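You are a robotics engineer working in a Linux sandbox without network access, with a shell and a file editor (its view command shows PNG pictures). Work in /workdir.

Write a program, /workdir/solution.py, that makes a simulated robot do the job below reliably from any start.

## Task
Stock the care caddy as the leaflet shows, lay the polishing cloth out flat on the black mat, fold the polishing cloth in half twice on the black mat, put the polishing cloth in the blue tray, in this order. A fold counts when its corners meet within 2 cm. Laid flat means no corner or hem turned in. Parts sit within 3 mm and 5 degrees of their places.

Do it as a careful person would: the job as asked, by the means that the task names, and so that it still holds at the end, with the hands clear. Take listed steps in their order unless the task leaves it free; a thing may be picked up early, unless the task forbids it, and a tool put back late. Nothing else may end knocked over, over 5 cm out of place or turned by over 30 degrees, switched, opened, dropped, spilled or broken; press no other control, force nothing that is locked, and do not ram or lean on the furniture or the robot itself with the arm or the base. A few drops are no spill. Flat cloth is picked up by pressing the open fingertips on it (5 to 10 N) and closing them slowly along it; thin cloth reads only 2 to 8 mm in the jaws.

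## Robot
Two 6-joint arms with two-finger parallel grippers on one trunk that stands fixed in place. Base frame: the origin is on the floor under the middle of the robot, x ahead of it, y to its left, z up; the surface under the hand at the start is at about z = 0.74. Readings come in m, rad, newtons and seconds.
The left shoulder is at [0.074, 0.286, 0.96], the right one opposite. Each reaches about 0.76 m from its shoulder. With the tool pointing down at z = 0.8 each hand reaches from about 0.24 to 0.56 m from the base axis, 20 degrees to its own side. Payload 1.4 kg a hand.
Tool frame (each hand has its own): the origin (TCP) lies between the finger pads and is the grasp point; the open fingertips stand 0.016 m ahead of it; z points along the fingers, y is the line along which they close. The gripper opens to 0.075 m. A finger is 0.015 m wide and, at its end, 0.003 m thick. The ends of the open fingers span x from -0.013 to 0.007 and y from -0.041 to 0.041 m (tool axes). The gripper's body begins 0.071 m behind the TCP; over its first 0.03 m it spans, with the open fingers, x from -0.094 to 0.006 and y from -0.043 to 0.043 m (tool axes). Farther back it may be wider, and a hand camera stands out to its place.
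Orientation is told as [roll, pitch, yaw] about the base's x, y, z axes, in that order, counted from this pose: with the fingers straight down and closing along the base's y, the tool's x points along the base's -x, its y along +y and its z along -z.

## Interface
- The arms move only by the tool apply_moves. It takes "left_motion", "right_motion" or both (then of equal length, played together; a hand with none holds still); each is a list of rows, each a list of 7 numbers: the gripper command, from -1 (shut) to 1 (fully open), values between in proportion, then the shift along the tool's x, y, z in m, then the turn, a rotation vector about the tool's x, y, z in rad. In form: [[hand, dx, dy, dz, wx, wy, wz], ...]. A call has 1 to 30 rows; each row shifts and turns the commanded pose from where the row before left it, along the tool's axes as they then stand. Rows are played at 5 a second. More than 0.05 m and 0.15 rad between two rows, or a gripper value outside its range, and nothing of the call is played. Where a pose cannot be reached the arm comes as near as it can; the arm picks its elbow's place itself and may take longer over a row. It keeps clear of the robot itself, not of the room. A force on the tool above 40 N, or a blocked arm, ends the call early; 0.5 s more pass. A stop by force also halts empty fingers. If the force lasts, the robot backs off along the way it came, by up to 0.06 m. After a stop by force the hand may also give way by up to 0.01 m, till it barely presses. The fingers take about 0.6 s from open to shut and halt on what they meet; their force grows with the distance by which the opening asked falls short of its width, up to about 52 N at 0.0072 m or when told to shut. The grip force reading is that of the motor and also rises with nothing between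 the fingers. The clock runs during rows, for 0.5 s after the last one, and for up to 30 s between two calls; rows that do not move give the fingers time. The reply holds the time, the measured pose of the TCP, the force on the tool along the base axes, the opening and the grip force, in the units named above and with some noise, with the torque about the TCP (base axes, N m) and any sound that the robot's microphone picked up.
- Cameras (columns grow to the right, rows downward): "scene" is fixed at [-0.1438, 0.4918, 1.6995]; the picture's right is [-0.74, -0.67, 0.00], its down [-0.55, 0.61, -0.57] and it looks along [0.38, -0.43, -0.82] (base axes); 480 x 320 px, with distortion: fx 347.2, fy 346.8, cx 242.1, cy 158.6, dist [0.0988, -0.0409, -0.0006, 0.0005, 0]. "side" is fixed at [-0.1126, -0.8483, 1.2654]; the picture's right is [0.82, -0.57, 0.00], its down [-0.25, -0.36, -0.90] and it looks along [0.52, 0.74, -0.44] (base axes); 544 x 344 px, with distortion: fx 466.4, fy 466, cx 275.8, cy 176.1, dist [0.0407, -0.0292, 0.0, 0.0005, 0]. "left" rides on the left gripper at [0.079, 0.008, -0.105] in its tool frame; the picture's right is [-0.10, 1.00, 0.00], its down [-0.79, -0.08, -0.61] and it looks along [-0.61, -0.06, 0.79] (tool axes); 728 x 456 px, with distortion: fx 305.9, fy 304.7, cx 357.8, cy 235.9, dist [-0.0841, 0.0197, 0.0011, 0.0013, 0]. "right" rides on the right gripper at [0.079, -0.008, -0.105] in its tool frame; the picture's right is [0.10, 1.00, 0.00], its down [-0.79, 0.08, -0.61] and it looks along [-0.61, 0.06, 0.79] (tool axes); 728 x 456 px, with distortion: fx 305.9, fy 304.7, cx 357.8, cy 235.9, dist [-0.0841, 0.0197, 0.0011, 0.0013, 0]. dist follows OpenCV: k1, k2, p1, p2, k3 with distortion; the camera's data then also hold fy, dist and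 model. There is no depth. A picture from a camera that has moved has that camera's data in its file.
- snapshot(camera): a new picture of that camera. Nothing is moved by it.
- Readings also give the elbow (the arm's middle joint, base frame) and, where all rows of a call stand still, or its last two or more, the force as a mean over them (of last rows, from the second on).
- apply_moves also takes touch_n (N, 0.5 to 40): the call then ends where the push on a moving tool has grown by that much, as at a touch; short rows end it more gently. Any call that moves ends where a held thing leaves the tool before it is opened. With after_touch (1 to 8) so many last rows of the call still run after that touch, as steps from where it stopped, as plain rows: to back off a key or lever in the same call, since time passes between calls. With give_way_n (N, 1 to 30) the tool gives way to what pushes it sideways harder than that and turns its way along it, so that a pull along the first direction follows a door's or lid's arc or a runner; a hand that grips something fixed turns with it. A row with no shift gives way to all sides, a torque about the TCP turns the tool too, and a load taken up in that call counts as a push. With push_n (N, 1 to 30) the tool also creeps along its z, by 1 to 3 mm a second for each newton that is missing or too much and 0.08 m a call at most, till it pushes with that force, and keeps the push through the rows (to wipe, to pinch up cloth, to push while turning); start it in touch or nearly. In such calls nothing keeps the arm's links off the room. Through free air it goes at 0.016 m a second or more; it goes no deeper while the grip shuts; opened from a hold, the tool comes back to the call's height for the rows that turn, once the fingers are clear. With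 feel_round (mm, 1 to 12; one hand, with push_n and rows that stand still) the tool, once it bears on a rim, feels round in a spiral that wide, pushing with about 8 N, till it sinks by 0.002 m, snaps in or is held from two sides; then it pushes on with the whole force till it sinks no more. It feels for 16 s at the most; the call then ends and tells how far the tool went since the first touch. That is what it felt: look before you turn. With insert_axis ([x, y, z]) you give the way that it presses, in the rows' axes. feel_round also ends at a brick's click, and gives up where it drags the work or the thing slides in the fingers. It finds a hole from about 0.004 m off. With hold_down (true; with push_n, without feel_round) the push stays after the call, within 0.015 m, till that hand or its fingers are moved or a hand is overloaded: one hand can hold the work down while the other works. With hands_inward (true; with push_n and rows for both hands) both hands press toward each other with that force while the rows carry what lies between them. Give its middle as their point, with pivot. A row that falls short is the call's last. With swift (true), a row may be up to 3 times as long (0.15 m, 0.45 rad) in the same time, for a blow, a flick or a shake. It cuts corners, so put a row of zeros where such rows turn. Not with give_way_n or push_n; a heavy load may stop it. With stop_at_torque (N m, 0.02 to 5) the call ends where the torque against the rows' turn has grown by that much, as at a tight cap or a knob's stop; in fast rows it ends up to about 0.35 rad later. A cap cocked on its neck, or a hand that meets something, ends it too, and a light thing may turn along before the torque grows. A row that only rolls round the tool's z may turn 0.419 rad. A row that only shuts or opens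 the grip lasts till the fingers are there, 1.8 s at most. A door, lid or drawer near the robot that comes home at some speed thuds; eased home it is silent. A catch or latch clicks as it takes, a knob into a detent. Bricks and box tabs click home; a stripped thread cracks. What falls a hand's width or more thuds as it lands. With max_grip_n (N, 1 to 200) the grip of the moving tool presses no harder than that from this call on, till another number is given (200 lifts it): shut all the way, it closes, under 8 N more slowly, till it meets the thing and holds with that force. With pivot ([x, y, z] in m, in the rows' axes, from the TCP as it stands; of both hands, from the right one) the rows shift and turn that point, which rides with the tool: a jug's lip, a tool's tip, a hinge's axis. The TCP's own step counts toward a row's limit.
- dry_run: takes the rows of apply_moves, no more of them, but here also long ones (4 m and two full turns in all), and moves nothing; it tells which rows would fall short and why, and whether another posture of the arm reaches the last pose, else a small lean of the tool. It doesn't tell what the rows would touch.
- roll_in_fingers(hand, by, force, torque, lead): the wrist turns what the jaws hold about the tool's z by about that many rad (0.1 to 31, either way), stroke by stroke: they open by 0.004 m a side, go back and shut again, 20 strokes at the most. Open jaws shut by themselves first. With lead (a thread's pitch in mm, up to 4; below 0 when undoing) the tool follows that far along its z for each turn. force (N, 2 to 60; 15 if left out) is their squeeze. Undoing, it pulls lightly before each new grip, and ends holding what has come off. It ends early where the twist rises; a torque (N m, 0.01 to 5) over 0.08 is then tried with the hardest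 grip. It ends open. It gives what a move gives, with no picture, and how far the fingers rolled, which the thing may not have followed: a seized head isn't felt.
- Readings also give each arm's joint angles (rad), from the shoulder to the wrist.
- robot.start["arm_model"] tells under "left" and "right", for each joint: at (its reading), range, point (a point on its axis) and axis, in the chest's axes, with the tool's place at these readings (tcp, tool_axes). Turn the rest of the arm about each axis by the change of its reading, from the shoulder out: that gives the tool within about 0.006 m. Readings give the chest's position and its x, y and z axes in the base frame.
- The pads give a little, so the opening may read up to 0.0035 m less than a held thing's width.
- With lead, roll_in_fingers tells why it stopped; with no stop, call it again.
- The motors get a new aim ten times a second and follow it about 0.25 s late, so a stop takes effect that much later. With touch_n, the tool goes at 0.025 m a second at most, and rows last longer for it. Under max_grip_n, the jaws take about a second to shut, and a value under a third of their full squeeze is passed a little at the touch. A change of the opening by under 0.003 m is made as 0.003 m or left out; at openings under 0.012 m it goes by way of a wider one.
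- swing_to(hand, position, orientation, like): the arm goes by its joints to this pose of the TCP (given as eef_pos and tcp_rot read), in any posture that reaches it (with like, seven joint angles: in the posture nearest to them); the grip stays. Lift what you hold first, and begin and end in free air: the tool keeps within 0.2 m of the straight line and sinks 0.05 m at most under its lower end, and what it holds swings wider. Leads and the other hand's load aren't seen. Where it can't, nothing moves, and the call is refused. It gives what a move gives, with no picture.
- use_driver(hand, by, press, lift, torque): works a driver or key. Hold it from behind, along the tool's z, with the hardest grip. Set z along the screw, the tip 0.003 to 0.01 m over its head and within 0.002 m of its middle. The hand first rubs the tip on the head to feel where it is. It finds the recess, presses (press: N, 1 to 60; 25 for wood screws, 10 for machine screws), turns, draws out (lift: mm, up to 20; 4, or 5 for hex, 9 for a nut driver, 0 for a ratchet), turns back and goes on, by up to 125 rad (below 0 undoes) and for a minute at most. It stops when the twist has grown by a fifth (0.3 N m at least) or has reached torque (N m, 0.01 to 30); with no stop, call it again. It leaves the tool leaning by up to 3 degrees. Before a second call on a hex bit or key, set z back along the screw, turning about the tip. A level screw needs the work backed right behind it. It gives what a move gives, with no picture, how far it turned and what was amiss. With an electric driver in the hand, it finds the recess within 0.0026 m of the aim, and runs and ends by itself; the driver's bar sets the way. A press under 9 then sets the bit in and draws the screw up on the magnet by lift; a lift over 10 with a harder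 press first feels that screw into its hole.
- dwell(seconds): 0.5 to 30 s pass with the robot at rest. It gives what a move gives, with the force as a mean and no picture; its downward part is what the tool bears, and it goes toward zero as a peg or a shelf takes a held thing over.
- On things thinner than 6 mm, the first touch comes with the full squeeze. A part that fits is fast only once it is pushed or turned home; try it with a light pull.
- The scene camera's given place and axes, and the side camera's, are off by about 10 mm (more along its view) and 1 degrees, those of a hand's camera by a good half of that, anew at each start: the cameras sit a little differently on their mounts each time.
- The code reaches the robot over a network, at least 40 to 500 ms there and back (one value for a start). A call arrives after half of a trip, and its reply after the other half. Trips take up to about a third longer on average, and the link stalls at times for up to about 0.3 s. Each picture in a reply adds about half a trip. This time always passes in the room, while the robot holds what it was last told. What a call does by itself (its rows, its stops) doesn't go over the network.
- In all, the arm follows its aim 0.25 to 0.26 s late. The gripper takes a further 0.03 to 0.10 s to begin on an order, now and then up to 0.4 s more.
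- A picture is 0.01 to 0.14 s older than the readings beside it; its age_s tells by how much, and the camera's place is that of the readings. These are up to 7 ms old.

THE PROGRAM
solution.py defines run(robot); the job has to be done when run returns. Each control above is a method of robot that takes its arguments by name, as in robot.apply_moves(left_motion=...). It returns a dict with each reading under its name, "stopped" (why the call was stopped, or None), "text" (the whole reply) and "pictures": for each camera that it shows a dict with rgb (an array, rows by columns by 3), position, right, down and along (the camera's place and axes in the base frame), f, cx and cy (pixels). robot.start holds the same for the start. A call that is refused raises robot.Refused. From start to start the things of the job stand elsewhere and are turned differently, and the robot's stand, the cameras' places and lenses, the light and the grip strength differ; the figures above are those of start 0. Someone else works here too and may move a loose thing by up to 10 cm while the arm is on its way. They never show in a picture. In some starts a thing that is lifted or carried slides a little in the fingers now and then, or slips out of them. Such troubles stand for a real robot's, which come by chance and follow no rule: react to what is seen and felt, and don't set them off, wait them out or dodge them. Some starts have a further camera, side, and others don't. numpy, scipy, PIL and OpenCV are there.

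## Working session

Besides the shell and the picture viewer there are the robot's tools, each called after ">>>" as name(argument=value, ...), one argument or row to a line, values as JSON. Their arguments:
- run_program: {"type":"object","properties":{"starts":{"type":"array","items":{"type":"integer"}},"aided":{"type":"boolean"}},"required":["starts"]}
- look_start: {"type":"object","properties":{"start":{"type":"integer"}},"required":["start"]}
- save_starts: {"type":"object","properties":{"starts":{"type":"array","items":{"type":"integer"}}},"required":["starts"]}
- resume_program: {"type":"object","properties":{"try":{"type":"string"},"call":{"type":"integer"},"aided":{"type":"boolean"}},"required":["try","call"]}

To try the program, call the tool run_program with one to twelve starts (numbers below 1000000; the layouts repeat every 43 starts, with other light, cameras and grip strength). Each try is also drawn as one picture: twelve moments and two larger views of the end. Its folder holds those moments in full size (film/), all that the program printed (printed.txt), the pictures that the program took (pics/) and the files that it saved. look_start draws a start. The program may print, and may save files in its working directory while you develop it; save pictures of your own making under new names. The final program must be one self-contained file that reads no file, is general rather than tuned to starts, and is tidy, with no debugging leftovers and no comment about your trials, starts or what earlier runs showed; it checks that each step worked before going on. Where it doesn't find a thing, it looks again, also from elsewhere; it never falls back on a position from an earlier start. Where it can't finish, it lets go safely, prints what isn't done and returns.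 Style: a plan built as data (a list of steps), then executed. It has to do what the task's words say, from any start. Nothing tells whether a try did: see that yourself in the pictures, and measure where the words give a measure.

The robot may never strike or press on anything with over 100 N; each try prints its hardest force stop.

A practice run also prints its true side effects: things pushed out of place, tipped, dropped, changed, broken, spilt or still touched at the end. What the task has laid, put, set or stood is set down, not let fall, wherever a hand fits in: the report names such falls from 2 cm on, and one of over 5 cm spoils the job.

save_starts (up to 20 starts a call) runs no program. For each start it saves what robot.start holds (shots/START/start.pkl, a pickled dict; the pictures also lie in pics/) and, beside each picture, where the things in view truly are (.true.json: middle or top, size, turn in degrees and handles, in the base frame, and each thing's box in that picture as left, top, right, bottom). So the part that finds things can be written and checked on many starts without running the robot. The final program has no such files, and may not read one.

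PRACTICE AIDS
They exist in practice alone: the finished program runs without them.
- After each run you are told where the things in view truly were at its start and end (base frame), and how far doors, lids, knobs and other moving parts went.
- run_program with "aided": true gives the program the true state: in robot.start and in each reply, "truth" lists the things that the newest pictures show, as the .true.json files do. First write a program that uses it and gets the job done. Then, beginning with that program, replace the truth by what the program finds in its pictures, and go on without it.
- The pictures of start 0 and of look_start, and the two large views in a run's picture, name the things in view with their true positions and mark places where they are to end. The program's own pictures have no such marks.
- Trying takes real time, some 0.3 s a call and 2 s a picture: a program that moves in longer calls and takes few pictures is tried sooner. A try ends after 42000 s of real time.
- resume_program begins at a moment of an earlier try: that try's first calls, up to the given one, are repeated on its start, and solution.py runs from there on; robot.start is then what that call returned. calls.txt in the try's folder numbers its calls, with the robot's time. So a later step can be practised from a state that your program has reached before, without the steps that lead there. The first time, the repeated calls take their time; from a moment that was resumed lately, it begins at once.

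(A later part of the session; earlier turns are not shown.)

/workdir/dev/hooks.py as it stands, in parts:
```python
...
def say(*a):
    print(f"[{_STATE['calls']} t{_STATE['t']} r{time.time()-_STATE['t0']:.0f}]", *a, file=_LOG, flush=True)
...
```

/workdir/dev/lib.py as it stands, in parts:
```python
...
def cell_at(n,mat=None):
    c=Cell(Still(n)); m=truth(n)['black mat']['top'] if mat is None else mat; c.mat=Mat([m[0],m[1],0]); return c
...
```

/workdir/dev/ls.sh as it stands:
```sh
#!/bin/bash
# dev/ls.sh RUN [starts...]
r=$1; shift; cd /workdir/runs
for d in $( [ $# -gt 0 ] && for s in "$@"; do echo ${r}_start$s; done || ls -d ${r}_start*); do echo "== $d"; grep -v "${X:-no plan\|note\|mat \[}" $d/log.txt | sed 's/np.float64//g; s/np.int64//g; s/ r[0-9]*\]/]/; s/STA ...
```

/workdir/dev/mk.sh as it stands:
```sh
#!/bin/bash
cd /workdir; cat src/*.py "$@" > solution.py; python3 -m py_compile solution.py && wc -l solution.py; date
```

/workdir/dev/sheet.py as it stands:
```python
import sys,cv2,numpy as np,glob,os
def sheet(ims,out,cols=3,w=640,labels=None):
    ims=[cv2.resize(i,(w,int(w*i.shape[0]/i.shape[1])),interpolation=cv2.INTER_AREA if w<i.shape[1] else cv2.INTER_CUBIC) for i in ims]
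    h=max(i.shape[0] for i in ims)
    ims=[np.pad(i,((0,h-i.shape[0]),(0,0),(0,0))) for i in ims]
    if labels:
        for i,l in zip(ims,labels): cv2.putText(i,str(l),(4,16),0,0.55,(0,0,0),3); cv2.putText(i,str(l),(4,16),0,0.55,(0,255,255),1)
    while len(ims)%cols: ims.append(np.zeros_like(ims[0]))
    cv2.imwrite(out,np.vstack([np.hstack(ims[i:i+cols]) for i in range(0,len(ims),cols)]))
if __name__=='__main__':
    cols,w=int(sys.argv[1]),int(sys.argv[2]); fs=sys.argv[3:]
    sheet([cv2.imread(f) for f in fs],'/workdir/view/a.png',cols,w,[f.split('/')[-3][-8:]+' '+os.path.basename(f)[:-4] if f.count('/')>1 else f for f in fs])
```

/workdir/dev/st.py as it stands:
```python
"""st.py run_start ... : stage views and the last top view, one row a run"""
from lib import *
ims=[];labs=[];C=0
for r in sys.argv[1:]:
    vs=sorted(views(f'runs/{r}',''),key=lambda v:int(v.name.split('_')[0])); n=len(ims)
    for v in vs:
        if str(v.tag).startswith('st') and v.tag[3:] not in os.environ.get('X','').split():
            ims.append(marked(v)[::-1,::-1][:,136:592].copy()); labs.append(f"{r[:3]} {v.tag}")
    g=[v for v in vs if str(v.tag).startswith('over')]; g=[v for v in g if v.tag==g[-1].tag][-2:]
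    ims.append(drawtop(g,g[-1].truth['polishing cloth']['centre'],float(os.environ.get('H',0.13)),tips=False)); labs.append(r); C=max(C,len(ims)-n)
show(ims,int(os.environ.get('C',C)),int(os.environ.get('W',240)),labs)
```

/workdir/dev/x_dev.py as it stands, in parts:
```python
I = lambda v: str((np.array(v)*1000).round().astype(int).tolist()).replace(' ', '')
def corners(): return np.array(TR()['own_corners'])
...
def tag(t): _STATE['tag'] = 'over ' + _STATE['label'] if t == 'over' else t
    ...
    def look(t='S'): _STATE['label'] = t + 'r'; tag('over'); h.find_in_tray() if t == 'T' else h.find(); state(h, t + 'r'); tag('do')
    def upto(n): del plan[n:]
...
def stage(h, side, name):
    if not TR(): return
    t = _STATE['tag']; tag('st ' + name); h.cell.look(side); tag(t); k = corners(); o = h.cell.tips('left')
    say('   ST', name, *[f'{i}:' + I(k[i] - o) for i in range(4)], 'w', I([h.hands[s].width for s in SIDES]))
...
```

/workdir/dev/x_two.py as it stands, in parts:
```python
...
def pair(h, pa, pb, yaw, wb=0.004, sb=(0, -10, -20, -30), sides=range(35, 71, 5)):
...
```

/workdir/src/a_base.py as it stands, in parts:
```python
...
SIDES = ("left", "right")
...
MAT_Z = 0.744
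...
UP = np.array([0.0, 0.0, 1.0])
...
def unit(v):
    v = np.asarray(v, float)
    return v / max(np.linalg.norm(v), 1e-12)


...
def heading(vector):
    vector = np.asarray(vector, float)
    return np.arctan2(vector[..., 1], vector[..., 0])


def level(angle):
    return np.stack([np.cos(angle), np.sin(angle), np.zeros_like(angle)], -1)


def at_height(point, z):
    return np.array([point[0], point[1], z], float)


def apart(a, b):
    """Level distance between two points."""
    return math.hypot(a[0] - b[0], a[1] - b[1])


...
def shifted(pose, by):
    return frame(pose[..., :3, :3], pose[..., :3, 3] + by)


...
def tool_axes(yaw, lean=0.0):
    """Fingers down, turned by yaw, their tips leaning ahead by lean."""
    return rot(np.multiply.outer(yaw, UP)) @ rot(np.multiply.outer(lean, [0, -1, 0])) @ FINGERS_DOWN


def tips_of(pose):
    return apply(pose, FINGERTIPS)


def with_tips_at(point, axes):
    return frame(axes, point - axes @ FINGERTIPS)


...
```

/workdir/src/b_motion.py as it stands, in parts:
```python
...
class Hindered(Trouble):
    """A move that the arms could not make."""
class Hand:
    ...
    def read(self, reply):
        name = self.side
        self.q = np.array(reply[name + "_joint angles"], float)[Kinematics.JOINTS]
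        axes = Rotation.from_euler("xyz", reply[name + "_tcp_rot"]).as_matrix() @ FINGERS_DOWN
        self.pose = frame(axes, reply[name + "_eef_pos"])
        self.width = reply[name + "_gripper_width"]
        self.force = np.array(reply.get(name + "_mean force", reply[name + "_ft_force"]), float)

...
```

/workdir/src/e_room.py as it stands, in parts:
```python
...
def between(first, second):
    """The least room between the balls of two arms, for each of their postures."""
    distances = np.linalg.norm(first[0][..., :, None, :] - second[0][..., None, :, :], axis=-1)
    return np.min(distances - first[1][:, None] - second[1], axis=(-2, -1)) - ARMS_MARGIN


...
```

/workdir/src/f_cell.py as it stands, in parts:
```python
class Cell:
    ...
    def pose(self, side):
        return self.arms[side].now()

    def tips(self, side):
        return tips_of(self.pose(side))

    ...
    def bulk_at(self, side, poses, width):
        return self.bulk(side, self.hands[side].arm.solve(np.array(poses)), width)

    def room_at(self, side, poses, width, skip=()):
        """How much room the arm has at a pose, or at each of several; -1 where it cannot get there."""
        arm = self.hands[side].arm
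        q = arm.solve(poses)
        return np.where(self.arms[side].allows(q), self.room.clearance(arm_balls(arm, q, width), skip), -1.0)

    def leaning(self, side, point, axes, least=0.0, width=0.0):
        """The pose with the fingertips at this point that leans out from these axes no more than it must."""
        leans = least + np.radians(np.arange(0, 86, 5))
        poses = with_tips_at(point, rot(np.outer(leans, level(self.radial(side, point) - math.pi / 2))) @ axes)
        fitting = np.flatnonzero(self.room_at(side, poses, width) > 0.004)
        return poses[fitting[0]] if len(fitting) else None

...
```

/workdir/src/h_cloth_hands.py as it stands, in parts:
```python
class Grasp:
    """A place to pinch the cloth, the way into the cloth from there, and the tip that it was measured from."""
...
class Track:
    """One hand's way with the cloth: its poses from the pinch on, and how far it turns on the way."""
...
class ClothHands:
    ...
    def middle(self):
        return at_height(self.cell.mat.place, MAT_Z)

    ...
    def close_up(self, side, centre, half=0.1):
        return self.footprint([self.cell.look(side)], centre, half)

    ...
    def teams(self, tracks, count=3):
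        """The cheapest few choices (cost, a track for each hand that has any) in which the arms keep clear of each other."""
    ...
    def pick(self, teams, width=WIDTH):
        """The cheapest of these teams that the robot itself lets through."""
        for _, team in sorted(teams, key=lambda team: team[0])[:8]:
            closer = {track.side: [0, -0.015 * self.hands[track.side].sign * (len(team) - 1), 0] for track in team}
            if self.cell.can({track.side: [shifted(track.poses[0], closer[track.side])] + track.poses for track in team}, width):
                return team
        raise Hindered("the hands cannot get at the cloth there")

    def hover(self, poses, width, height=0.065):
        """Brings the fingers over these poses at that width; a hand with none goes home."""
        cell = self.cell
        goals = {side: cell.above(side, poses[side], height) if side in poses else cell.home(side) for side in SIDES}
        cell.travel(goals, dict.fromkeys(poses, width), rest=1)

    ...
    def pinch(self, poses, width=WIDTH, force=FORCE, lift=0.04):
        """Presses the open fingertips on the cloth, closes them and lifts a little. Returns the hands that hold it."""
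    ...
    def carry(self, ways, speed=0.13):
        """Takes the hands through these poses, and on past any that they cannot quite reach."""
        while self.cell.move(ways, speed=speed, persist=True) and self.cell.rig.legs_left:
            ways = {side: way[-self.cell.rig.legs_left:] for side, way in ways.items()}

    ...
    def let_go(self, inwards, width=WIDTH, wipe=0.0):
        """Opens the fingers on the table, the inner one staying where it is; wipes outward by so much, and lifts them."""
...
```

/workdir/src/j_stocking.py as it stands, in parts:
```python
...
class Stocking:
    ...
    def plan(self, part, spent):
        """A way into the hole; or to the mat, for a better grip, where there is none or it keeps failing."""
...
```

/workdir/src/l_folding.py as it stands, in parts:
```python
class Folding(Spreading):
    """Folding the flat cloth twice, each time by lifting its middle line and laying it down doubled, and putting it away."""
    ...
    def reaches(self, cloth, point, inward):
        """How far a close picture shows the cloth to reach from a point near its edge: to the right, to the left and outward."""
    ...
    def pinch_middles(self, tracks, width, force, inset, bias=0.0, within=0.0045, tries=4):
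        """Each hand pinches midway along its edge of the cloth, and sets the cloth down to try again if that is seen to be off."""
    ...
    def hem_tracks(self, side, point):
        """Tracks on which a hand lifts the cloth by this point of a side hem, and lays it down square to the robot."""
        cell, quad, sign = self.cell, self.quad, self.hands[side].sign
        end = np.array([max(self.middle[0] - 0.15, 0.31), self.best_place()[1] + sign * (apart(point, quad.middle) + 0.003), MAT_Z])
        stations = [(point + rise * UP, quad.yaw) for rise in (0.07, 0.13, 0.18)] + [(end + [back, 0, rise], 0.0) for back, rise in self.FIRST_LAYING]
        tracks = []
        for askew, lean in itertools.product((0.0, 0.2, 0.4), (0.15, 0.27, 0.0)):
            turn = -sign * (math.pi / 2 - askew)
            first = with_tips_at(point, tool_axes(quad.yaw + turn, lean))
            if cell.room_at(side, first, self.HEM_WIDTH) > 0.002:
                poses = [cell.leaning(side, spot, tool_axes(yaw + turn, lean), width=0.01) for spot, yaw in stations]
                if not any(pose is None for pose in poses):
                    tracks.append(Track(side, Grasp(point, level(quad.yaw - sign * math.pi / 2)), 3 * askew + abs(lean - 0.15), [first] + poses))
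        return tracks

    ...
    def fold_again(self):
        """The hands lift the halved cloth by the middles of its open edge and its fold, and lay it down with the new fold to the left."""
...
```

View /workdir/view/a.png

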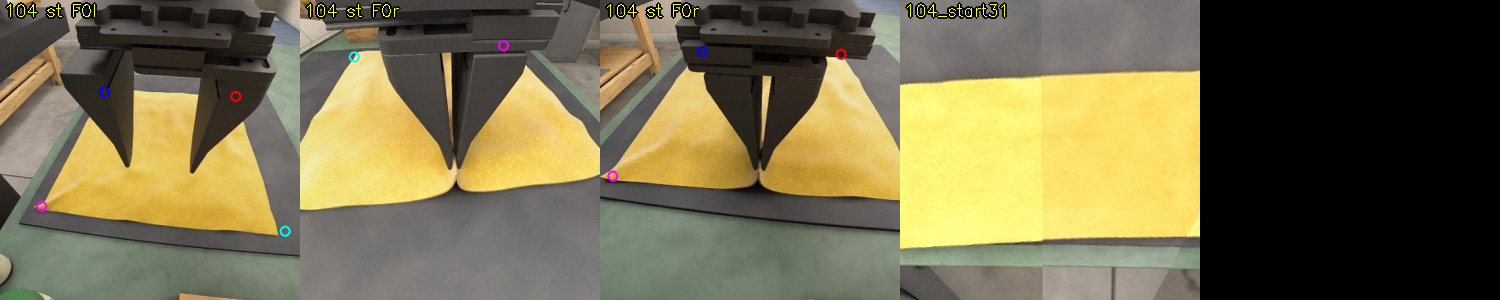

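```bash
cd /workdir; sed -i 's/max(self.middle\[0\] - 0.15, 0.31), self.best/max(self.middle[0] - 0.135, 0.31), self.best/' src/l_folding.py
sed -i '/^10[56] /d' dev/resume.txt
cat >> dev/resume.txt <<'EOF'
105 104_start31 171 look('G');h.fold_again();look('G')
106 055_start9 141 look();upto(10);plan[9].__dict__.update(tries=1,fall_back=None);plan[8].__dict__.update(fall_back=None);8
107 055_start10 83 look();upto(10);plan[9].__dict__.update(tries=1,fall_back=None);plan[8].__dict__.update(fall_back=None);8
EOF
dev/mk.sh dev/hooks.py dev/x_dev.py
```

```text
2852 solution.py
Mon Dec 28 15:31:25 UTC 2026
```

>>> resume_program(
  try="104_start31",
  call=171,
  aided=true,
)

```text
start 31: the program ran to its end; ended at 351 s after 36 calls; force stops 0; side effects: none; picture: runs/105_start31/film.png
truly, at the start (base frame, m): floor oil bottle middle [0.402, -0.193, 0.79], turned 108.0 degrees; beeswax jar middle [0.538, -0.387, 0.76], turned -135.0 degrees; felt buffer middle [0.457, -0.274, 0.764], turned -87.0 degrees; light stain pot middle [0.346, -0.372, 0.763], turned 152.0 degrees; dark stain pot middle [0.325, -0.162, 0.763], turned -75.0 degrees; polishing cloth middle [0.611, 0.411, 0.758], its own corners [[0.573, 0.403, 0.741], [0.624, 0.319, 0.741], [0.551, 0.38, 0.741], [0.675, 0.527, 0.744]], 23% lying open; black mat top [0.503, 0.08, 0.744], turned -90.0 degrees; tray top [0.447, 0.4, 0.744], turned -96.0 degrees; yellow lead middle [0.381, -0.56, 0.743]; yellow plug middle [0.48, -0.53, 0.747], turned -90.0 degrees; yellow plug middle [0.48, -0.59, 0.747], turned -90.0 degrees; blue tray middle [0.447, 0.4, 0.75], turned -96.0 degrees; red plug middle [0.48, -0.674, 0.747], turned -90.0 degrees; gypsum cube middle [0.573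, -0.598, 0.775], turned -90.0 degrees; care caddy middle [0.573, -0.245, 0.753], turned -90.0 degrees; cement cube middle [0.573, -0.676, 0.775], turned -90.0 degrees
truly, at the end (base frame, m): floor oil bottle middle [0.402, -0.193, 0.79], turned 108.0 degrees; beeswax jar middle [0.538, -0.387, 0.76], turned -135.0 degrees; felt buffer middle [0.457, -0.274, 0.764], turned -87.0 degrees; light stain pot middle [0.346, -0.372, 0.763], turned 152.0 degrees; dark stain pot middle [0.325, -0.162, 0.763], turned -75.0 degrees; polishing cloth middle [0.397, 0.126, 0.75], its own corners [[0.45, 0.057, 0.745], [0.437, 0.068, 0.747], [0.468, 0.054, 0.747], [0.475, 0.065, 0.745]], 26% lying open; black mat top [0.503, 0.08, 0.744], turned -90.0 degrees; tray top [0.447, 0.4, 0.744], turned -96.0 degrees; blue tray middle [0.447, 0.4, 0.75], turned -96.0 degrees; care caddy middle [0.573, -0.245, 0.753], turned -90.0 degrees; leaflet middle [0.792, -0.157, 0.873], turned -99.0 degrees
```

>>> resume_program(
  try="055_start9",
  call=141,
  aided=true,
)

```text
start 9: the program ran to its end; ended at 416 s after 108 calls; force stops 0; side effects: none; picture: runs/106_start9/film.png
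truly, at the start (base frame, m): floor oil bottle middle [0.324, -0.547, 0.79], turned -156.0 degrees; beeswax jar middle [0.315, -0.471, 0.76], turned 107.0 degrees; felt buffer middle [0.333, -0.379, 0.764], turned -130.0 degrees; light stain pot middle [0.252, -0.58, 0.763], turned 94.0 degrees; dark stain pot middle [0.256, -0.387, 0.763], turned 142.0 degrees; polishing cloth middle [0.548, 0.21, 0.762], its own corners [[0.517, 0.223, 0.741], [0.555, 0.114, 0.741], [0.501, 0.158, 0.741], [0.605, 0.262, 0.741]], 19% lying open; black mat top [0.403, -0.12, 0.744], turned -90.0 degrees; tray top [0.329, 0.221, 0.744], turned -88.0 degrees; care caddy middle [0.473, -0.445, 0.753], turned -90.0 degrees; blue tray middle [0.329, 0.221, 0.75], turned -88.0 degrees
truly, at the end (base frame, m): floor oil bottle middle [0.324, -0.547, 0.79], turned -156.0 degrees; beeswax jar middle [0.315, -0.471, 0.76], turned 107.0 degrees; felt buffer middle [0.333, -0.379, 0.764], turned -130.0 degrees; light stain pot middle [0.252, -0.58, 0.763], turned 94.0 degrees; dark stain pot middle [0.256, -0.387, 0.763], turned 142.0 degrees; polishing cloth middle [0.363, -0.032, 0.75], its own corners [[0.406, -0.101, 0.767], [0.421, -0.108, 0.745], [0.403, -0.124, 0.749], [0.389, -0.102, 0.748]], 26% lying open; black mat top [0.403, -0.12, 0.744], turned -90.0 degrees; tray top [0.329, 0.221, 0.744], turned -88.0 degrees; blue tray middle [0.329, 0.221, 0.75], turned -88.0 degrees; shipping label middle [0.373, 0.505, 0.815], turned -90.0 degrees; label feeder middle [0.399, 0.505, 0.777], turned -90.0 degrees; care caddy middle [0.473, -0.445, 0.753], turned -90.0 degrees; yellow plug middle [0.38, -0.73, 0.747], turned -90.0 degrees; yellow lead middle [0.282, -0.76, 0.743];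 yellow plug middle [0.38, -0.79, 0.747], turned -90.0 degrees; gypsum cube middle [0.473, -0.798, 0.775], turned -90.0 degrees
Stopped, since a step could not be finished. Not done:
```

>>> resume_program(
  try="055_start10",
  call=83,
  aided=true,
)

```text
start 10: the program ran to its end; ended at 276 s after 98 calls; force stops 0; side effects: none; picture: runs/107_start10/film.png
truly, at the start (base frame, m): floor oil bottle middle [0.415, -0.574, 0.79], turned 154.0 degrees; beeswax jar middle [0.33, -0.544, 0.76], turned 46.0 degrees; felt buffer middle [0.315, -0.364, 0.764], turned -82.0 degrees; light stain pot middle [0.391, -0.47, 0.763], turned 41.0 degrees; dark stain pot middle [0.294, -0.432, 0.763], turned -51.0 degrees; polishing cloth middle [0.607, 0.242, 0.761], its own corners [[0.564, 0.253, 0.741], [0.574, 0.16, 0.741], [0.548, 0.187, 0.785], [0.707, 0.316, 0.741]], 24% lying open; black mat top [0.453, -0.12, 0.744], turned -90.0 degrees; tray top [0.402, 0.21, 0.744], turned -79.0 degrees; blue tray middle [0.402, 0.21, 0.75], turned -79.0 degrees; yellow lead middle [0.331, -0.76, 0.743]; yellow plug middle [0.43, -0.73, 0.747], turned -90.0 degrees; care caddy middle [0.523, -0.445, 0.753], turned -90.0 degrees; yellow plug middle [0.43, -0.79, 0.747], turned -90.0 degrees
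truly, at the end (base frame, m): floor oil bottle middle [0.415, -0.574, 0.79], turned 154.0 degrees; beeswax jar middle [0.33, -0.544, 0.76], turned 46.0 degrees; felt buffer middle [0.315, -0.364, 0.764], turned -82.0 degrees; light stain pot middle [0.391, -0.47, 0.763], turned 41.0 degrees; dark stain pot middle [0.294, -0.432, 0.763], turned -51.0 degrees; polishing cloth middle [0.37, -0.029, 0.753], its own corners [[0.45, -0.075, 0.751], [0.422, -0.103, 0.75], [0.42, -0.113, 0.747], [0.395, -0.114, 0.747]], 24% lying open; black mat top [0.453, -0.12, 0.744], turned -90.0 degrees; tray top [0.402, 0.21, 0.744], turned -79.0 degrees; blue tray middle [0.402, 0.21, 0.75], turned -79.0 degrees; shipping label middle [0.423, 0.505, 0.815], turned -90.0 degrees; yellow lead middle [0.331, -0.76, 0.743]; yellow plug middle [0.43, -0.73, 0.747], turned -90.0 degrees; label feeder middle [0.449, 0.505, 0.777], turned -90.0 degrees; care caddy middle [0.523, -0.445, 0.753], turned -90.0 degrees; yellow plug middle [0.43, -0.79, 0.747], turned -90.0 degrees; gypsum cube middle [0.523, -0.798, 0.775], turned -90.0 degrees
Stopped, since a step could not be finished. Not done:
```

```bash
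cd /workdir; for r in 105 106 107; do dev/ls.sh $r; done; X="F0l F0r" C=7 W=230 ./py dev/st.py 105_start31 106_start9 107_start10
```

```text
== 105_start31
[174] Gr open 0.51 area 0.0417 sides [144,288,143,289] fill 0.973 dent 2 yaw 2 box [146,294] mat 0 MEET {10:3,32:2}
[176]    aim l [142,149,13] true from aim 154(0)/152(1) 135(2)/134(3)
[183]    GOT l [133,128] off 0.4 w 3.6 tips -2.6 true 133(0)/131(1) 121(2)/110(3) z [3,1,1,1]
[186]    aim r [137,146,12] true from aim  
[194]    GOT r [111,117] off -0.4 w 3.1 tips 5.1 true   z [3,1,1,1]
[196]    ST hang 0:[-3,4,-132] 1:[-1,-2,-132] 2:[18,-17,-125] 3:[30,-10,-102] w [4,3]
[198]    ST laid 0:[4,-116,-16] 1:[-9,-103,-13] 2:[22,-119,-15] 3:[31,-103,-16] w [4,3]
[207] Gr open 0.26 area 0.0209 sides [154,153,146,128] fill 0.917 dent 3 yaw 2 box [152,150] mat 1 at [[-8,-4,-1],[-21,7,1],[11,-7,1],[17,4,-1]] MEET {10:17,20:18,21:34,30:26,31:38,32:13}
[207] END
== 106_start9
[144] Sr open 0.99 area 0.0803 sides [282,288,281,278] fill 0.939 dent 5 yaw 0 off [0,1] miss [0,3,3,-1] blunt [4,5,3,2] true [-1,4,-6,2] z [10,12,4,5]
[147]    aim l [140,144,18] true from aim 141(2) 147(1)
[148]    aim r [140,148,14] true from aim 147(0) 137(3)
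[155]    GOT l [125,129] off -2.0 w 2.2 tips -2.3 true 124(2) 132(1) z [12,3,5,10]
[156]    GOT r [124,132] off -3.9 w 2.2 tips -0.1 true 124(0) 124(3) z [12,3,5,10]
[163] F0 open 0.51 area 0.0430 sides [145,291,147,294] fill 0.986 dent 1 yaw 3 box [147,296] mat 1 MEET {21:1,30:17}
[165]    aim l [143,146,12] true from aim 148(1)/147(2) 136(0)/142(3)
[173]    GOT l [127,132] off -4.5 w 2.7 tips -0.8 true 130(1)/132(2) 111(0)/127(3) z [17,3,1,1]
[177]    aim l [143,137,28] true from aim 145(1)/147(2) 120(0)/130(3)
[187]    GOT l [135,120] off 5.8 w 7.6 tips -5.4 true 129(1)/138(2) 105(0)/113(3) z [19,1,1,1]
[191]    aim l [148,129,15] true from aim 132(1)/141(2) 128(0)/134(3)
[200]    GOT l [126,127] off -2.2 w 3.0 tips -0.4 true 116(1)/130(2) 103(0)/123(3) z [18,1,1,1]
[203]    aim r [39,136,-5] true from aim  
[212]    GOT r [161,81] off 43.2 w 2.7 tips 1.0 true   z [18,2,1,1]
[216]    aim r [166,100,17] true from aim  
[223]    GOT r [107,138] off -12.8 w 3.2 tips 1.7 true   z [19,2,1,1]
[227]    aim r [109,143,19] true from aim  
[234]    GOT r [108,117] off -1.2 w 5.7 tips 1.5 true 153(3)  z [17,1,1,1]
[236]    ST hang 0:[-13,-11,-104] 1:[2,12,-122] 2:[-10,5,-135] 3:[-23,7,-124] w [3,6]
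[238]    ST laid 0:[-5,-109,10] 1:[6,-105,-10] 2:[-8,-124,-8] 3:[-25,-111,-7] w [3,6]
[248] G1 open 0.26 area 0.0209 sides [150,160,142,129] fill 0.902 dent 3 yaw -13 box [148,156] mat 1 at [[1,8,15],[16,1,-7],[-2,-15,-3],[-16,7,-4]] MEET {10:27,20:29,21:24,30:25,31:32,32:26}
[248] STOPPED a step could not be finished File "solution.py", line 2710, in run
[249] END
== 107_start10
[86] Sr open 0.94 area 0.0781 sides [277,276,276,286] fill 0.949 dent 3 yaw 1 off [15,-7] miss [5,3,-3,4] blunt [3,4,1,2] true [11,-3,-8,4] z [3,2,8,8]
[89]    aim l [145,137,13] true from aim 128(3) 153(0)
[90]    aim r [133,137,15] true from aim 147(1) 126(2)
[98]    GOT l [133,129] off 2.1 w 2.1 tips -1.6 true 118(3) 136(0) z [4,1,3,5]
[99]    GOT r [122,118] off 2.4 w 2.2 tips 1.4 true 132(1) 109(2) z [4,1,3,6]
[106] F0 open 0.5 area 0.0422 sides [144,286,144,297] fill 0.981 dent 3 yaw 1 box [145,296] mat 1 MEET {21:3,30:5}
[108]    aim l [145,149,14] true from aim 149(0)/150(3) 138(1)/138(2)
[117]    GOT l [141,121] off 8.1 w 3.4 tips -3.1 true 132(0)/140(3) 110(1)/110(2) z [6,2,1,1]
[121]    aim l [159,129,21] true from aim 134(0)/143(3) 140(1)/136(2)
[128]    GOT l [133,137] off -4.0 w 8.4 tips 0.2 true 117(0)/130(3) 127(1)/124(2) z [4,3,1,1]
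[132]    aim l [142,134,18] true from aim 121(0)/136(3) 133(1)/129(2)
[142]    GOT l [119,124] off -4.3 w 6.3 tips 1.4 true 105(0)/119(3) 113(1)/111(2) z [5,3,1,1]
[145]    aim r [65,97,-11] true from aim  
[155]    GOT r [101,128] off -10.7 w 3.4 tips 1.4 true   z [4,2,1,1]
[159]    aim r [117,144,22] true from aim  
[166]    GOT r [110,113] off 1.3 w 4.3 tips 2.8 true   z [5,2,1,1]
[168]    ST hang 0:[29,15,-105] 1:[31,-31,-90] 2:[34,-16,-109] 3:[6,3,-124] w [4,4]
[170]    ST laid 0:[41,-65,-4] 1:[19,-96,-5] 2:[19,-106,-7] 3:[-7,-112,-9] w [4,4]
[180] G1 open 0.24 area 0.0193 sides [141,152,133,128] fill 0.834 dent 8 yaw -7 box [151,153] mat 1 at [[28,26,2],[0,-2,1],[-2,-12,-2],[-27,-13,-2]] MEET {10:39,20:48,21:10,30:67,31:29,32:25}
[180] STOPPED a step could not be finished File "solution.py", line 2710, in run
[181] END
```

View /workdir/view/a.png

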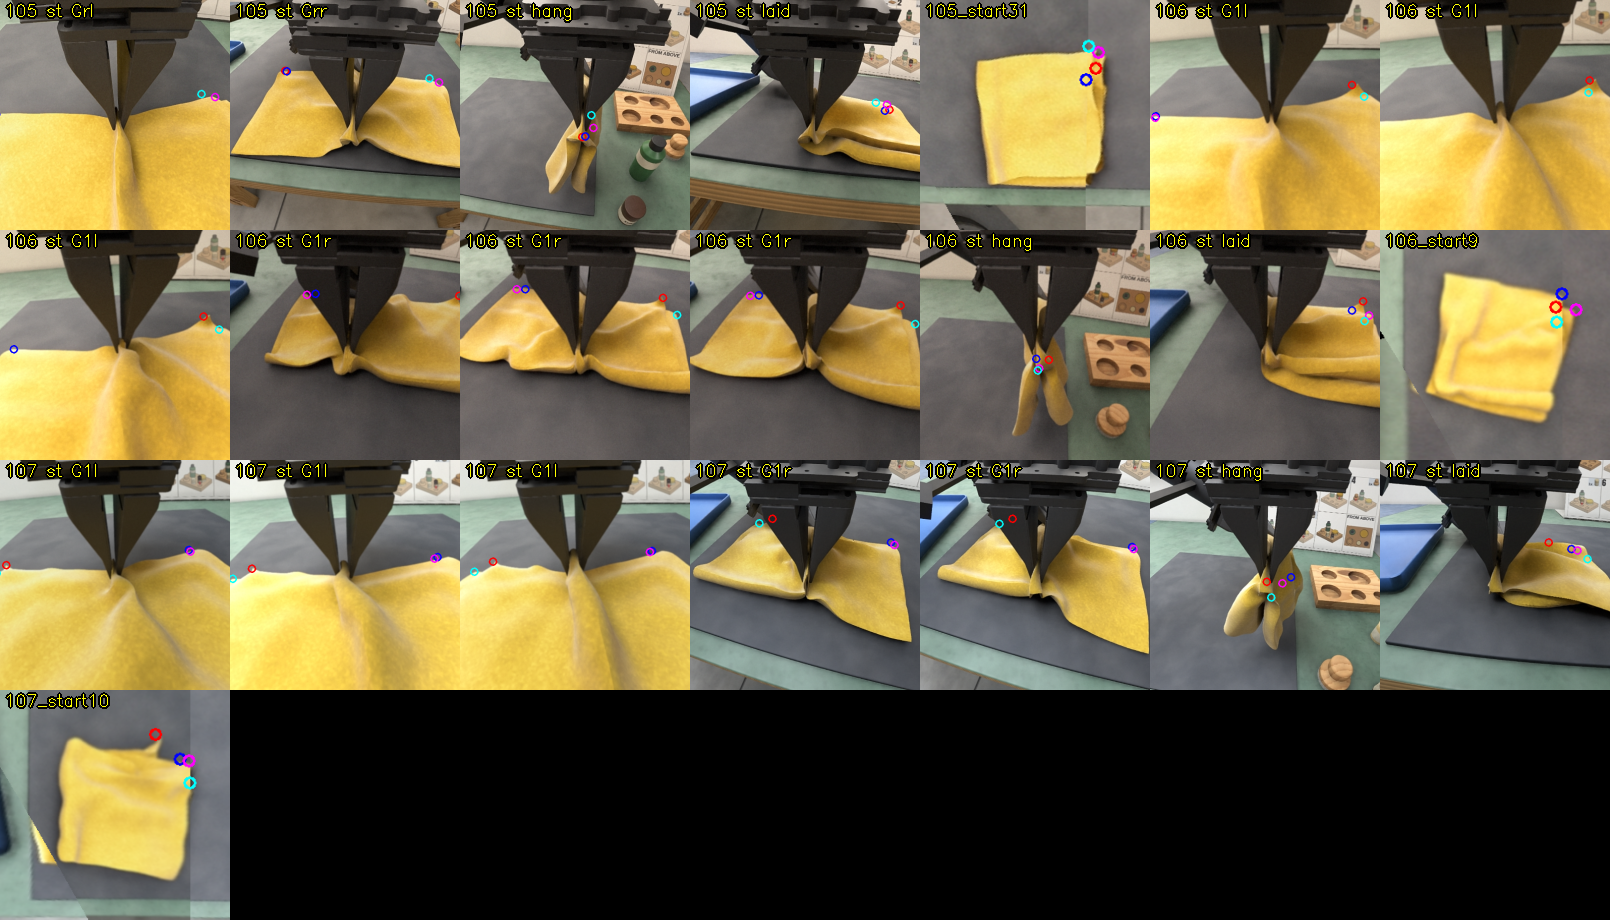

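```bash
cd /workdir; cat > dev/x_sim.py <<'EOF'
def g1(h, psi=45, C=None, W=45):
    cell, quad, psi = h.cell, h.quad, math.radians(psi)
    C = np.clip([0.40, 0.0, MAT_Z], h.middle - [0.025, 0.03, 0], h.middle + [0.025, 0.03, 0]) if C is None else at_height(C, MAT_Z)
    def tracks(side):
        sign = h.hands[side].sign; hem = quad.corners[h.HEMS[side]].mean(0); point = at_height(hem + 0.017*unit(quad.middle - hem), MAT_Z)
        half = apart(point, quad.middle) + 0.003; end = C - 0.045*level(psi); mid = at_height(quad.middle, MAT_Z); top = end + h.FIRST_LAYING[0][0]*level(psi)
        st = [(mid + z*UP, quad.yaw) for z in (0.07, 0.14)] + [(mid + s*(top - mid) + 0.185*UP, quad.yaw + s*(psi - quad.yaw)) for s in (0.2, 0.6)] + [(end + b*level(psi) + z*UP, psi) for b, z in h.FIRST_LAYING]
        out = []
        for askew, lean in itertools.product((0.0, 0.2, 0.4), (0.15, 0.27, 0.0)):
            turn = -sign*(math.pi/2 - askew); first = with_tips_at(point, tool_axes(quad.yaw + turn, lean))
            poses = [cell.leaning(side, p + sign*half*level(y + math.pi/2), tool_axes(y + turn, lean), width=0.01) for p, y in st]
            if cell.room_at(side, first, W/1000) > 0.002 and not any(p is None for p in poses): out.append(Track(side, Grasp(point, level(quad.yaw - sign*math.pi/2)), 3*askew + abs(lean - 0.15), [first] + poses))
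        return out
    team = h.pick(h.teams({s: tracks(s) for s in SIDES}, 8)); say('   g1', [(round(t.cost, 2), [round(math.degrees(math.acos(-p[2, 2]))) for p in t.poses]) for t in team])
    h.hover({t.side: t.poses[0] for t in team}, W/1000, 0.11)
    h.pinch_middles(team, W/1000, 7.0, 0.017, tries=1)
    h.carry({t.side: t.poses[1:] for t in team})
    h.let_go(dict.fromkeys(SIDES, level(psi)), wipe=0.025)
def facing(h, pl, pr, width, radial=False):
    """left and right poses on two points of a ridge, leaning toward each other"""
    c = h.cell; found = []
    for side, p, q in (('left', pl, pr), ('right', pr, pl)):
        opts = []
        for lean in np.radians(range(10, 50, 5)):
            axes = tool_axes(heading(q - p), lean); pose = c.leaning(side, p, axes, width=width) if radial else with_tips_at(p, axes)
            if pose is not None and c.room_at(side, pose, width) > 0.002: opts.append((math.acos(-pose[2, 2])**2, pose, c.bulk_at(side, [pose], width)))
        found.append(opts)
    for l, r in sorted(itertools.product(*found), key=lambda pair: pair[0][0] + pair[1][0]):
        if between(l[2], r[2]).min() > 0.008: return l[1], r[1]
    raise Hindered(f'no pair {I(pl)} {I(pr)} {[len(f) for f in found]}')
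def g2(h, W=50, F=9.0, so=13, sf=17, lay=None, bias=0, endx=0.32, psi2=90, fold='right'):
    cell, quad = h.cell, h.quad; lay = lay or h.SECOND_LAYING
    i = int(np.argmin(quad.size)); across = level(quad.yaw + i*math.pi/2); across = across*np.sign(across[1]); depth = quad.size[i]
    ins = dict(left=so/1000, right=sf/1000) if fold == 'right' else dict(left=sf/1000, right=so/1000)
    P = {s: at_height(quad.middle + h.hands[s].sign*(depth/2 - ins[s])*across, MAT_Z) for s in SIDES}
    poses = dict(zip(SIDES, facing(h, P['left'], P['right'], W/1000))); say('   g2 heading', round(math.degrees(heading(across))), [round(math.degrees(math.acos(-p[2, 2]))) for p in poses.values()])
    h.hover(poses, W/1000, 0.09)
    for s in SIDES:
        inward = -h.hands[s].sign*across; r, l, out = h.reaches(h.close_up(s, quad.middle, 0.26), P[s], inward)
        poses[s] = shifted(poses[s], ((l - r)/2 - h.hands[s].sign*bias/1000)*np.cross(UP, inward) + np.nan_to_num(ins[s] - out)*inward); say('   aim', s[0], I([r, l, np.nan_to_num(out)]))
    k0 = corners(); h.pinch(poses, W/1000, F, 0.025); along = np.cross(across, UP)
    for s in SIDES:
        tag('st got ' + s[0])
        try: say('   got', s[0], I(h.reaches(h.close_up(s, quad.middle, 0.26), cell.tips(s), -h.hands[s].sign*across)[:2]), 'w', round(h.hands[s].width*1000, 1), 'tips', I(cell.tips(s) - tips_of(poses[s])))
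        except Hindered as e: say(e)
    k = corners(); o = cell.tips('left' if fold == 'right' else 'right'); say('   true', I((k - o) @ along), 'moved', I((k - k0) @ along), I((k - k0) @ across), 'z', I(k[:, 2] - MAT_Z))
    a, b = tips_of(poses['left']), tips_of(poses['right']); mid, half, yaw, psi2 = (a + b)/2, apart(a, b)/2, heading(a - b), math.radians(psi2)
    back = level(psi2 - math.pi/2); end = np.array([max(h.middle[0] - 0.135, endx), np.clip(0, h.middle[1] - 0.08, h.middle[1] + 0.08), MAT_Z]); top = end + lay[0][0]*back
    st = [(mid + z*UP, yaw) for z in (0.06, 0.12)] + [(mid + s*(top - mid) + 0.165*UP, yaw + s*(psi2 - yaw)) for s in (0.2, 0.6)] + [(end + bk*back + z*UP, psi2) for bk, z in lay]
    pairs = [facing(h, p + half*level(y), p - half*level(y), 0.004, True) for p, y in st]; ways = dict(zip(SIDES, map(list, zip(*pairs))))
    say('   leans', [[round(math.degrees(math.acos(-p[2, 2]))) for p in w] for w in ways.values()])
    h.carry({s: w[:5] for s, w in ways.items()}); stage(h, 'right', 'hang')
    h.carry({s: w[5:] for s, w in ways.items()}); stage(h, 'right', 'laid')
    h.let_go(dict.fromkeys(SIDES, back), 0.035, wipe=0.025)
EOF
cat >> dev/resume.txt <<'EOF'
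108 055_start10 83 look();g1(h);look('F');g2(h);look('G')
109 055_start9 141 look();g1(h);look('F');g2(h);look('G')
EOF
dev/mk.sh dev/hooks.py dev/x_dev.py dev/x_sim.py
cat > dev/t_f.py <<'EOF'
from lib import *
exec(open('/workdir/dev/x_sim.py').read()); I=lambda v: str((np.array(v)*1000).round().astype(int).tolist())
c=cell_at(0,(0.453,-0.12)); h=Folding(c)
for C,psi,z in (((0.428,-0.09),45,0),((0.40,-0.09),45,0),((0.58,-0.04),90,0.165),((0.5,-0.04),90,0.1),((0.32,-0.04),90,0.01)):
    p=at_height(C,MAT_Z+z); d=0.058*level(math.radians(psi))
    try: print(C,psi,[round(math.degrees(math.acos(-q[2,2]))) for q in facing(h,p+d,p-d,0.004 if z else 0.05,z>0)])
    except Hindered as e: print(C,psi,e)
EOF
./py dev/t_f.py
```

```text
2906 solution.py
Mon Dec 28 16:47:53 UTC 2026
(0.428, -0.09) 45 no pair [469, -49, 744] [387, -131, 744] [0, 8]
(0.4, -0.09) 45 [30, 30]
(0.58, -0.04) 90 [30, 35]
(0.5, -0.04) 90 [30, 30]
(0.32, -0.04) 90 [30, 30]
```

```bash
cd /workdir; sed -i '/^10[89] /d' dev/resume.txt
cat >> dev/resume.txt <<'EOF'
108 055_start10 83 look();g1(h,55,(0.41,-0.075));look('F');g2(h);look('G')
109 055_start9 141 look();g1(h,55,(0.39,-0.075));look('F');g2(h);look('G')
EOF
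cat > dev/t_f.py <<'EOF'
from lib import *
exec(open('/workdir/dev/x_sim.py').read()); I=lambda v: str((np.array(v)*1000).round().astype(int).tolist())
c=cell_at(0,(0.453,-0.12)); h=Folding(c)
for psi in (45,55,70,90):
  print('psi',psi,'y=',(-0.15,-0.1,-0.05,0,0.05,0.1,0.15))
  for x in (0.34,0.38,0.42,0.46,0.5):
    out=[]
    for y in (-0.15,-0.1,-0.05,0,0.05,0.1,0.15):
        p=at_height((x,y),MAT_Z); d=0.057*level(math.radians(psi))
        try: out.append('/'.join(str(round(math.degrees(math.acos(-q[2,2])))) for q in facing(h,p+d,p-d,0.05)))
        except Hindered as e: out.append('  -  ')
    print(x,*out)
EOF
./py dev/t_f.py
```

```text
psi 45 y= (-0.15, -0.1, -0.05, 0, 0.05, 0.1, 0.15)
0.34 30/30 30/30 30/30 30/30 30/30   -     -  
0.38   -   30/30 30/30 30/30 30/30 15/45   -  
0.42   -     -   30/30 30/30 25/35 15/45   -  
0.46   -     -     -   20/40 20/40   -     -  
0.5   -     -     -     -     -     -     -  
psi 55 y= (-0.15, -0.1, -0.05, 0, 0.05, 0.1, 0.15)
0.34 30/30 30/30 30/30 30/30 30/30 30/30 25/35
0.38 30/30 30/30 30/30 30/30 30/30 30/30 20/40
0.42   -   30/30 30/30 30/30 30/30 30/30 20/40
0.46   -     -     -   30/30 30/30 30/30 15/45
0.5   -     -     -     -   20/40 25/35 15/45
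psi 70 y= (-0.15, -0.1, -0.05, 0, 0.05, 0.1, 0.15)
0.34 30/30 30/30 30/30 30/30 30/30 30/30 30/30
0.38 30/30 30/30 30/30 30/30 30/30 30/30 30/30
0.42 30/30 30/30 30/30 30/30 30/30 30/30 30/30
0.46 45/15 30/30 30/30 30/30 30/30 30/30 30/30
0.5   -     -     -   30/30 30/30 30/30 30/30
psi 90 y= (-0.15, -0.1, -0.05, 0, 0.05, 0.1, 0.15)
0.34 30/30 30/30 25/35 25/35 25/35 30/30 30/30
0.38 30/30 30/30 30/30 30/30 30/30 30/30 30/30
0.42 30/30 30/30 30/30 30/30 30/30 30/30 30/30
0.46 30/30 30/30 30/30 30/30 30/30 30/30 30/30
0.5 35/25 30/30 30/30 30/30 30/30 30/30 25/35
```

>>> resume_program(
  try="055_start10",
  call=83,
  aided=true,
)

```text
start 10: the program ran to its end; ended at 205 s after 48 calls; force stops 0; side effects: none; picture: runs/108_start10/film.png
truly, at the start (base frame, m): floor oil bottle middle [0.415, -0.574, 0.79], turned 154.0 degrees; beeswax jar middle [0.33, -0.544, 0.76], turned 46.0 degrees; felt buffer middle [0.315, -0.364, 0.764], turned -82.0 degrees; light stain pot middle [0.391, -0.47, 0.763], turned 41.0 degrees; dark stain pot middle [0.294, -0.432, 0.763], turned -51.0 degrees; polishing cloth middle [0.607, 0.242, 0.761], its own corners [[0.564, 0.253, 0.741], [0.574, 0.16, 0.741], [0.548, 0.187, 0.785], [0.707, 0.316, 0.741]], 24% lying open; black mat top [0.453, -0.12, 0.744], turned -90.0 degrees; tray top [0.402, 0.21, 0.744], turned -79.0 degrees; blue tray middle [0.402, 0.21, 0.75], turned -79.0 degrees; yellow lead middle [0.331, -0.76, 0.743]; yellow plug middle [0.43, -0.73, 0.747], turned -90.0 degrees; care caddy middle [0.523, -0.445, 0.753], turned -90.0 degrees; yellow plug middle [0.43, -0.79, 0.747], turned -90.0 degrees
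truly, at the end (base frame, m): floor oil bottle middle [0.415, -0.574, 0.79], turned 154.0 degrees; beeswax jar middle [0.33, -0.544, 0.76], turned 46.0 degrees; felt buffer middle [0.315, -0.364, 0.764], turned -82.0 degrees; light stain pot middle [0.391, -0.47, 0.763], turned 41.0 degrees; dark stain pot middle [0.294, -0.432, 0.763], turned -51.0 degrees; polishing cloth middle [0.373, -0.038, 0.75], its own corners [[0.415, 0.048, 0.747], [0.428, 0.04, 0.749], [0.444, 0.028, 0.746], [0.443, 0.023, 0.745]], 27% lying open; black mat top [0.453, -0.12, 0.744], turned -90.0 degrees; tray top [0.402, 0.21, 0.744], turned -79.0 degrees; blue tray middle [0.402, 0.21, 0.75], turned -79.0 degrees; care caddy middle [0.523, -0.445, 0.753], turned -90.0 degrees
```

>>> resume_program(
  try="055_start9",
  call=141,
  aided=true,
)

```text
start 9: the program ran to its end; ended at 237 s after 9 calls; force stops 0; side effects: none; picture: runs/109_start9/film.png
truly, at the start (base frame, m): floor oil bottle middle [0.324, -0.547, 0.79], turned -156.0 degrees; beeswax jar middle [0.315, -0.471, 0.76], turned 107.0 degrees; felt buffer middle [0.333, -0.379, 0.764], turned -130.0 degrees; light stain pot middle [0.252, -0.58, 0.763], turned 94.0 degrees; dark stain pot middle [0.256, -0.387, 0.763], turned 142.0 degrees; polishing cloth middle [0.548, 0.21, 0.762], its own corners [[0.517, 0.223, 0.741], [0.555, 0.114, 0.741], [0.501, 0.158, 0.741], [0.605, 0.262, 0.741]], 19% lying open; black mat top [0.403, -0.12, 0.744], turned -90.0 degrees; tray top [0.329, 0.221, 0.744], turned -88.0 degrees; care caddy middle [0.473, -0.445, 0.753], turned -90.0 degrees; blue tray middle [0.329, 0.221, 0.75], turned -88.0 degrees
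truly, at the end (base frame, m): floor oil bottle middle [0.324, -0.547, 0.79], turned -156.0 degrees; beeswax jar middle [0.315, -0.471, 0.76], turned 107.0 degrees; felt buffer middle [0.333, -0.379, 0.764], turned -130.0 degrees; light stain pot middle [0.252, -0.58, 0.763], turned 94.0 degrees; dark stain pot middle [0.256, -0.387, 0.763], turned 142.0 degrees; polishing cloth middle [0.424, -0.1, 0.746], its own corners [[0.565, -0.24, 0.756], [0.565, 0.043, 0.748], [0.279, 0.043, 0.749], [0.283, -0.237, 0.754]], 99% lying open; black mat top [0.403, -0.12, 0.744], turned -90.0 degrees; tray top [0.329, 0.221, 0.744], turned -88.0 degrees; blue tray middle [0.329, 0.221, 0.75], turned -88.0 degrees; care caddy middle [0.473, -0.445, 0.753], turned -90.0 degrees
```

```bash
cd /workdir; for r in 108 109; do dev/ls.sh $r; done; X="Srl Srr" C=5 W=300 ./py dev/st.py 108_start10 109_start9
```

```text
== 108_start10
[86] Sr open 0.94 area 0.0782 sides [277,276,276,287] fill 0.947 dent 3 yaw 1 off [14,-7] miss [5,2,-3,4] blunt [4,2,1,2] true [11,-3,-9,5] z [3,2,8,8]
[87]    g1 [(0.15, [0, 0, 5, 5, 0, 0, 0, 0, 0, 0, 0, 0, 0]), (0.6, [9, 9, 9, 9, 13, 29, 24, 24, 11, 9, 9, 9, 9])]
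[89]    aim l [144,138,13] true from aim 129(3) 152(0)
[90]    aim r [133,137,15] true from aim 147(1) 126(2)
[100]    GOT l [136,130] off 2.8 w 2.1 tips -3.3 true 117(3) 139(0) z [5,1,3,8]
[101]    GOT r [122,115] off 3.8 w 2.1 tips 0.6 true 133(1) 107(2) z [5,1,3,8]
[109] Fr open 0.5 area 0.0408 sides [137,293,147,283] fill 0.948 dent 2 yaw 54 box [147,293] mat 0 MEET {21:9,30:4}
[109]    g2 heading 54 [30, 30]
[111]    aim l [148,149,8]
[112]    aim r [142,154,11]
[120]    got l [131,138] w 8.7 tips [-2,3,20]
[121]    got r [138,135] w 1.9 tips [1,-1,25]
[121]    true [-119,116,131,-118] moved [19,-31,-20,20] [4,7,3,3] z [5,1,1,1]
[121]    leans [[30, 31, 33, 34, 39, 36, 35, 35, 35, 35, 35, 35], [35, 35, 35, 35, 33, 32, 35, 35, 35, 35, 35, 35]]
[123]    ST hang 0:[-17,16,-125] 1:[25,20,-116] 2:[15,1,-137] 3:[4,-3,-138] w [3,2]
[125]    ST laid 0:[104,44,-13] 1:[117,39,-11] 2:[134,26,-14] 3:[131,17,-14] w [3,2]
[131] Gr open 0.27 area 0.0219 sides [153,148,157,139] fill 0.906 dent 11 yaw 7 box [160,151] mat 1 at [[-18,13,0],[-5,5,2],[12,-7,-1],[11,-12,-2]] MEET {10:15,20:35,21:20,30:37,31:23,32:5}
[131] END
== 109_start9
[144] Sr open 0.99 area 0.0803 sides [282,288,281,278] fill 0.938 dent 5 yaw 0 off [0,1] miss [0,3,3,-1] blunt [3,5,3,2] true [-1,4,-6,2] z [10,12,4,5]
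[144] ERROR File "solution.py", line 2815, in first_step | File "solution.py", line 2866, in g1 | File "solution.py", line 1503, in pick
[147] Fr open 0.99 area 0.0801 sides [281,288,281,278] fill 0.943 dent 6 yaw 0 box [289,294] mat 1 MEET {}
[147] ERROR File "solution.py", line 2815, in first_step | File "solution.py", line 2888, in g2 | File "solution.py", line 2882, in facing
[150] Gr open 0.99 area 0.0803 sides [282,288,281,278] fill 0.938 dent 5 yaw 0 box [289,296] mat 1 MEET {}
[150] END
```

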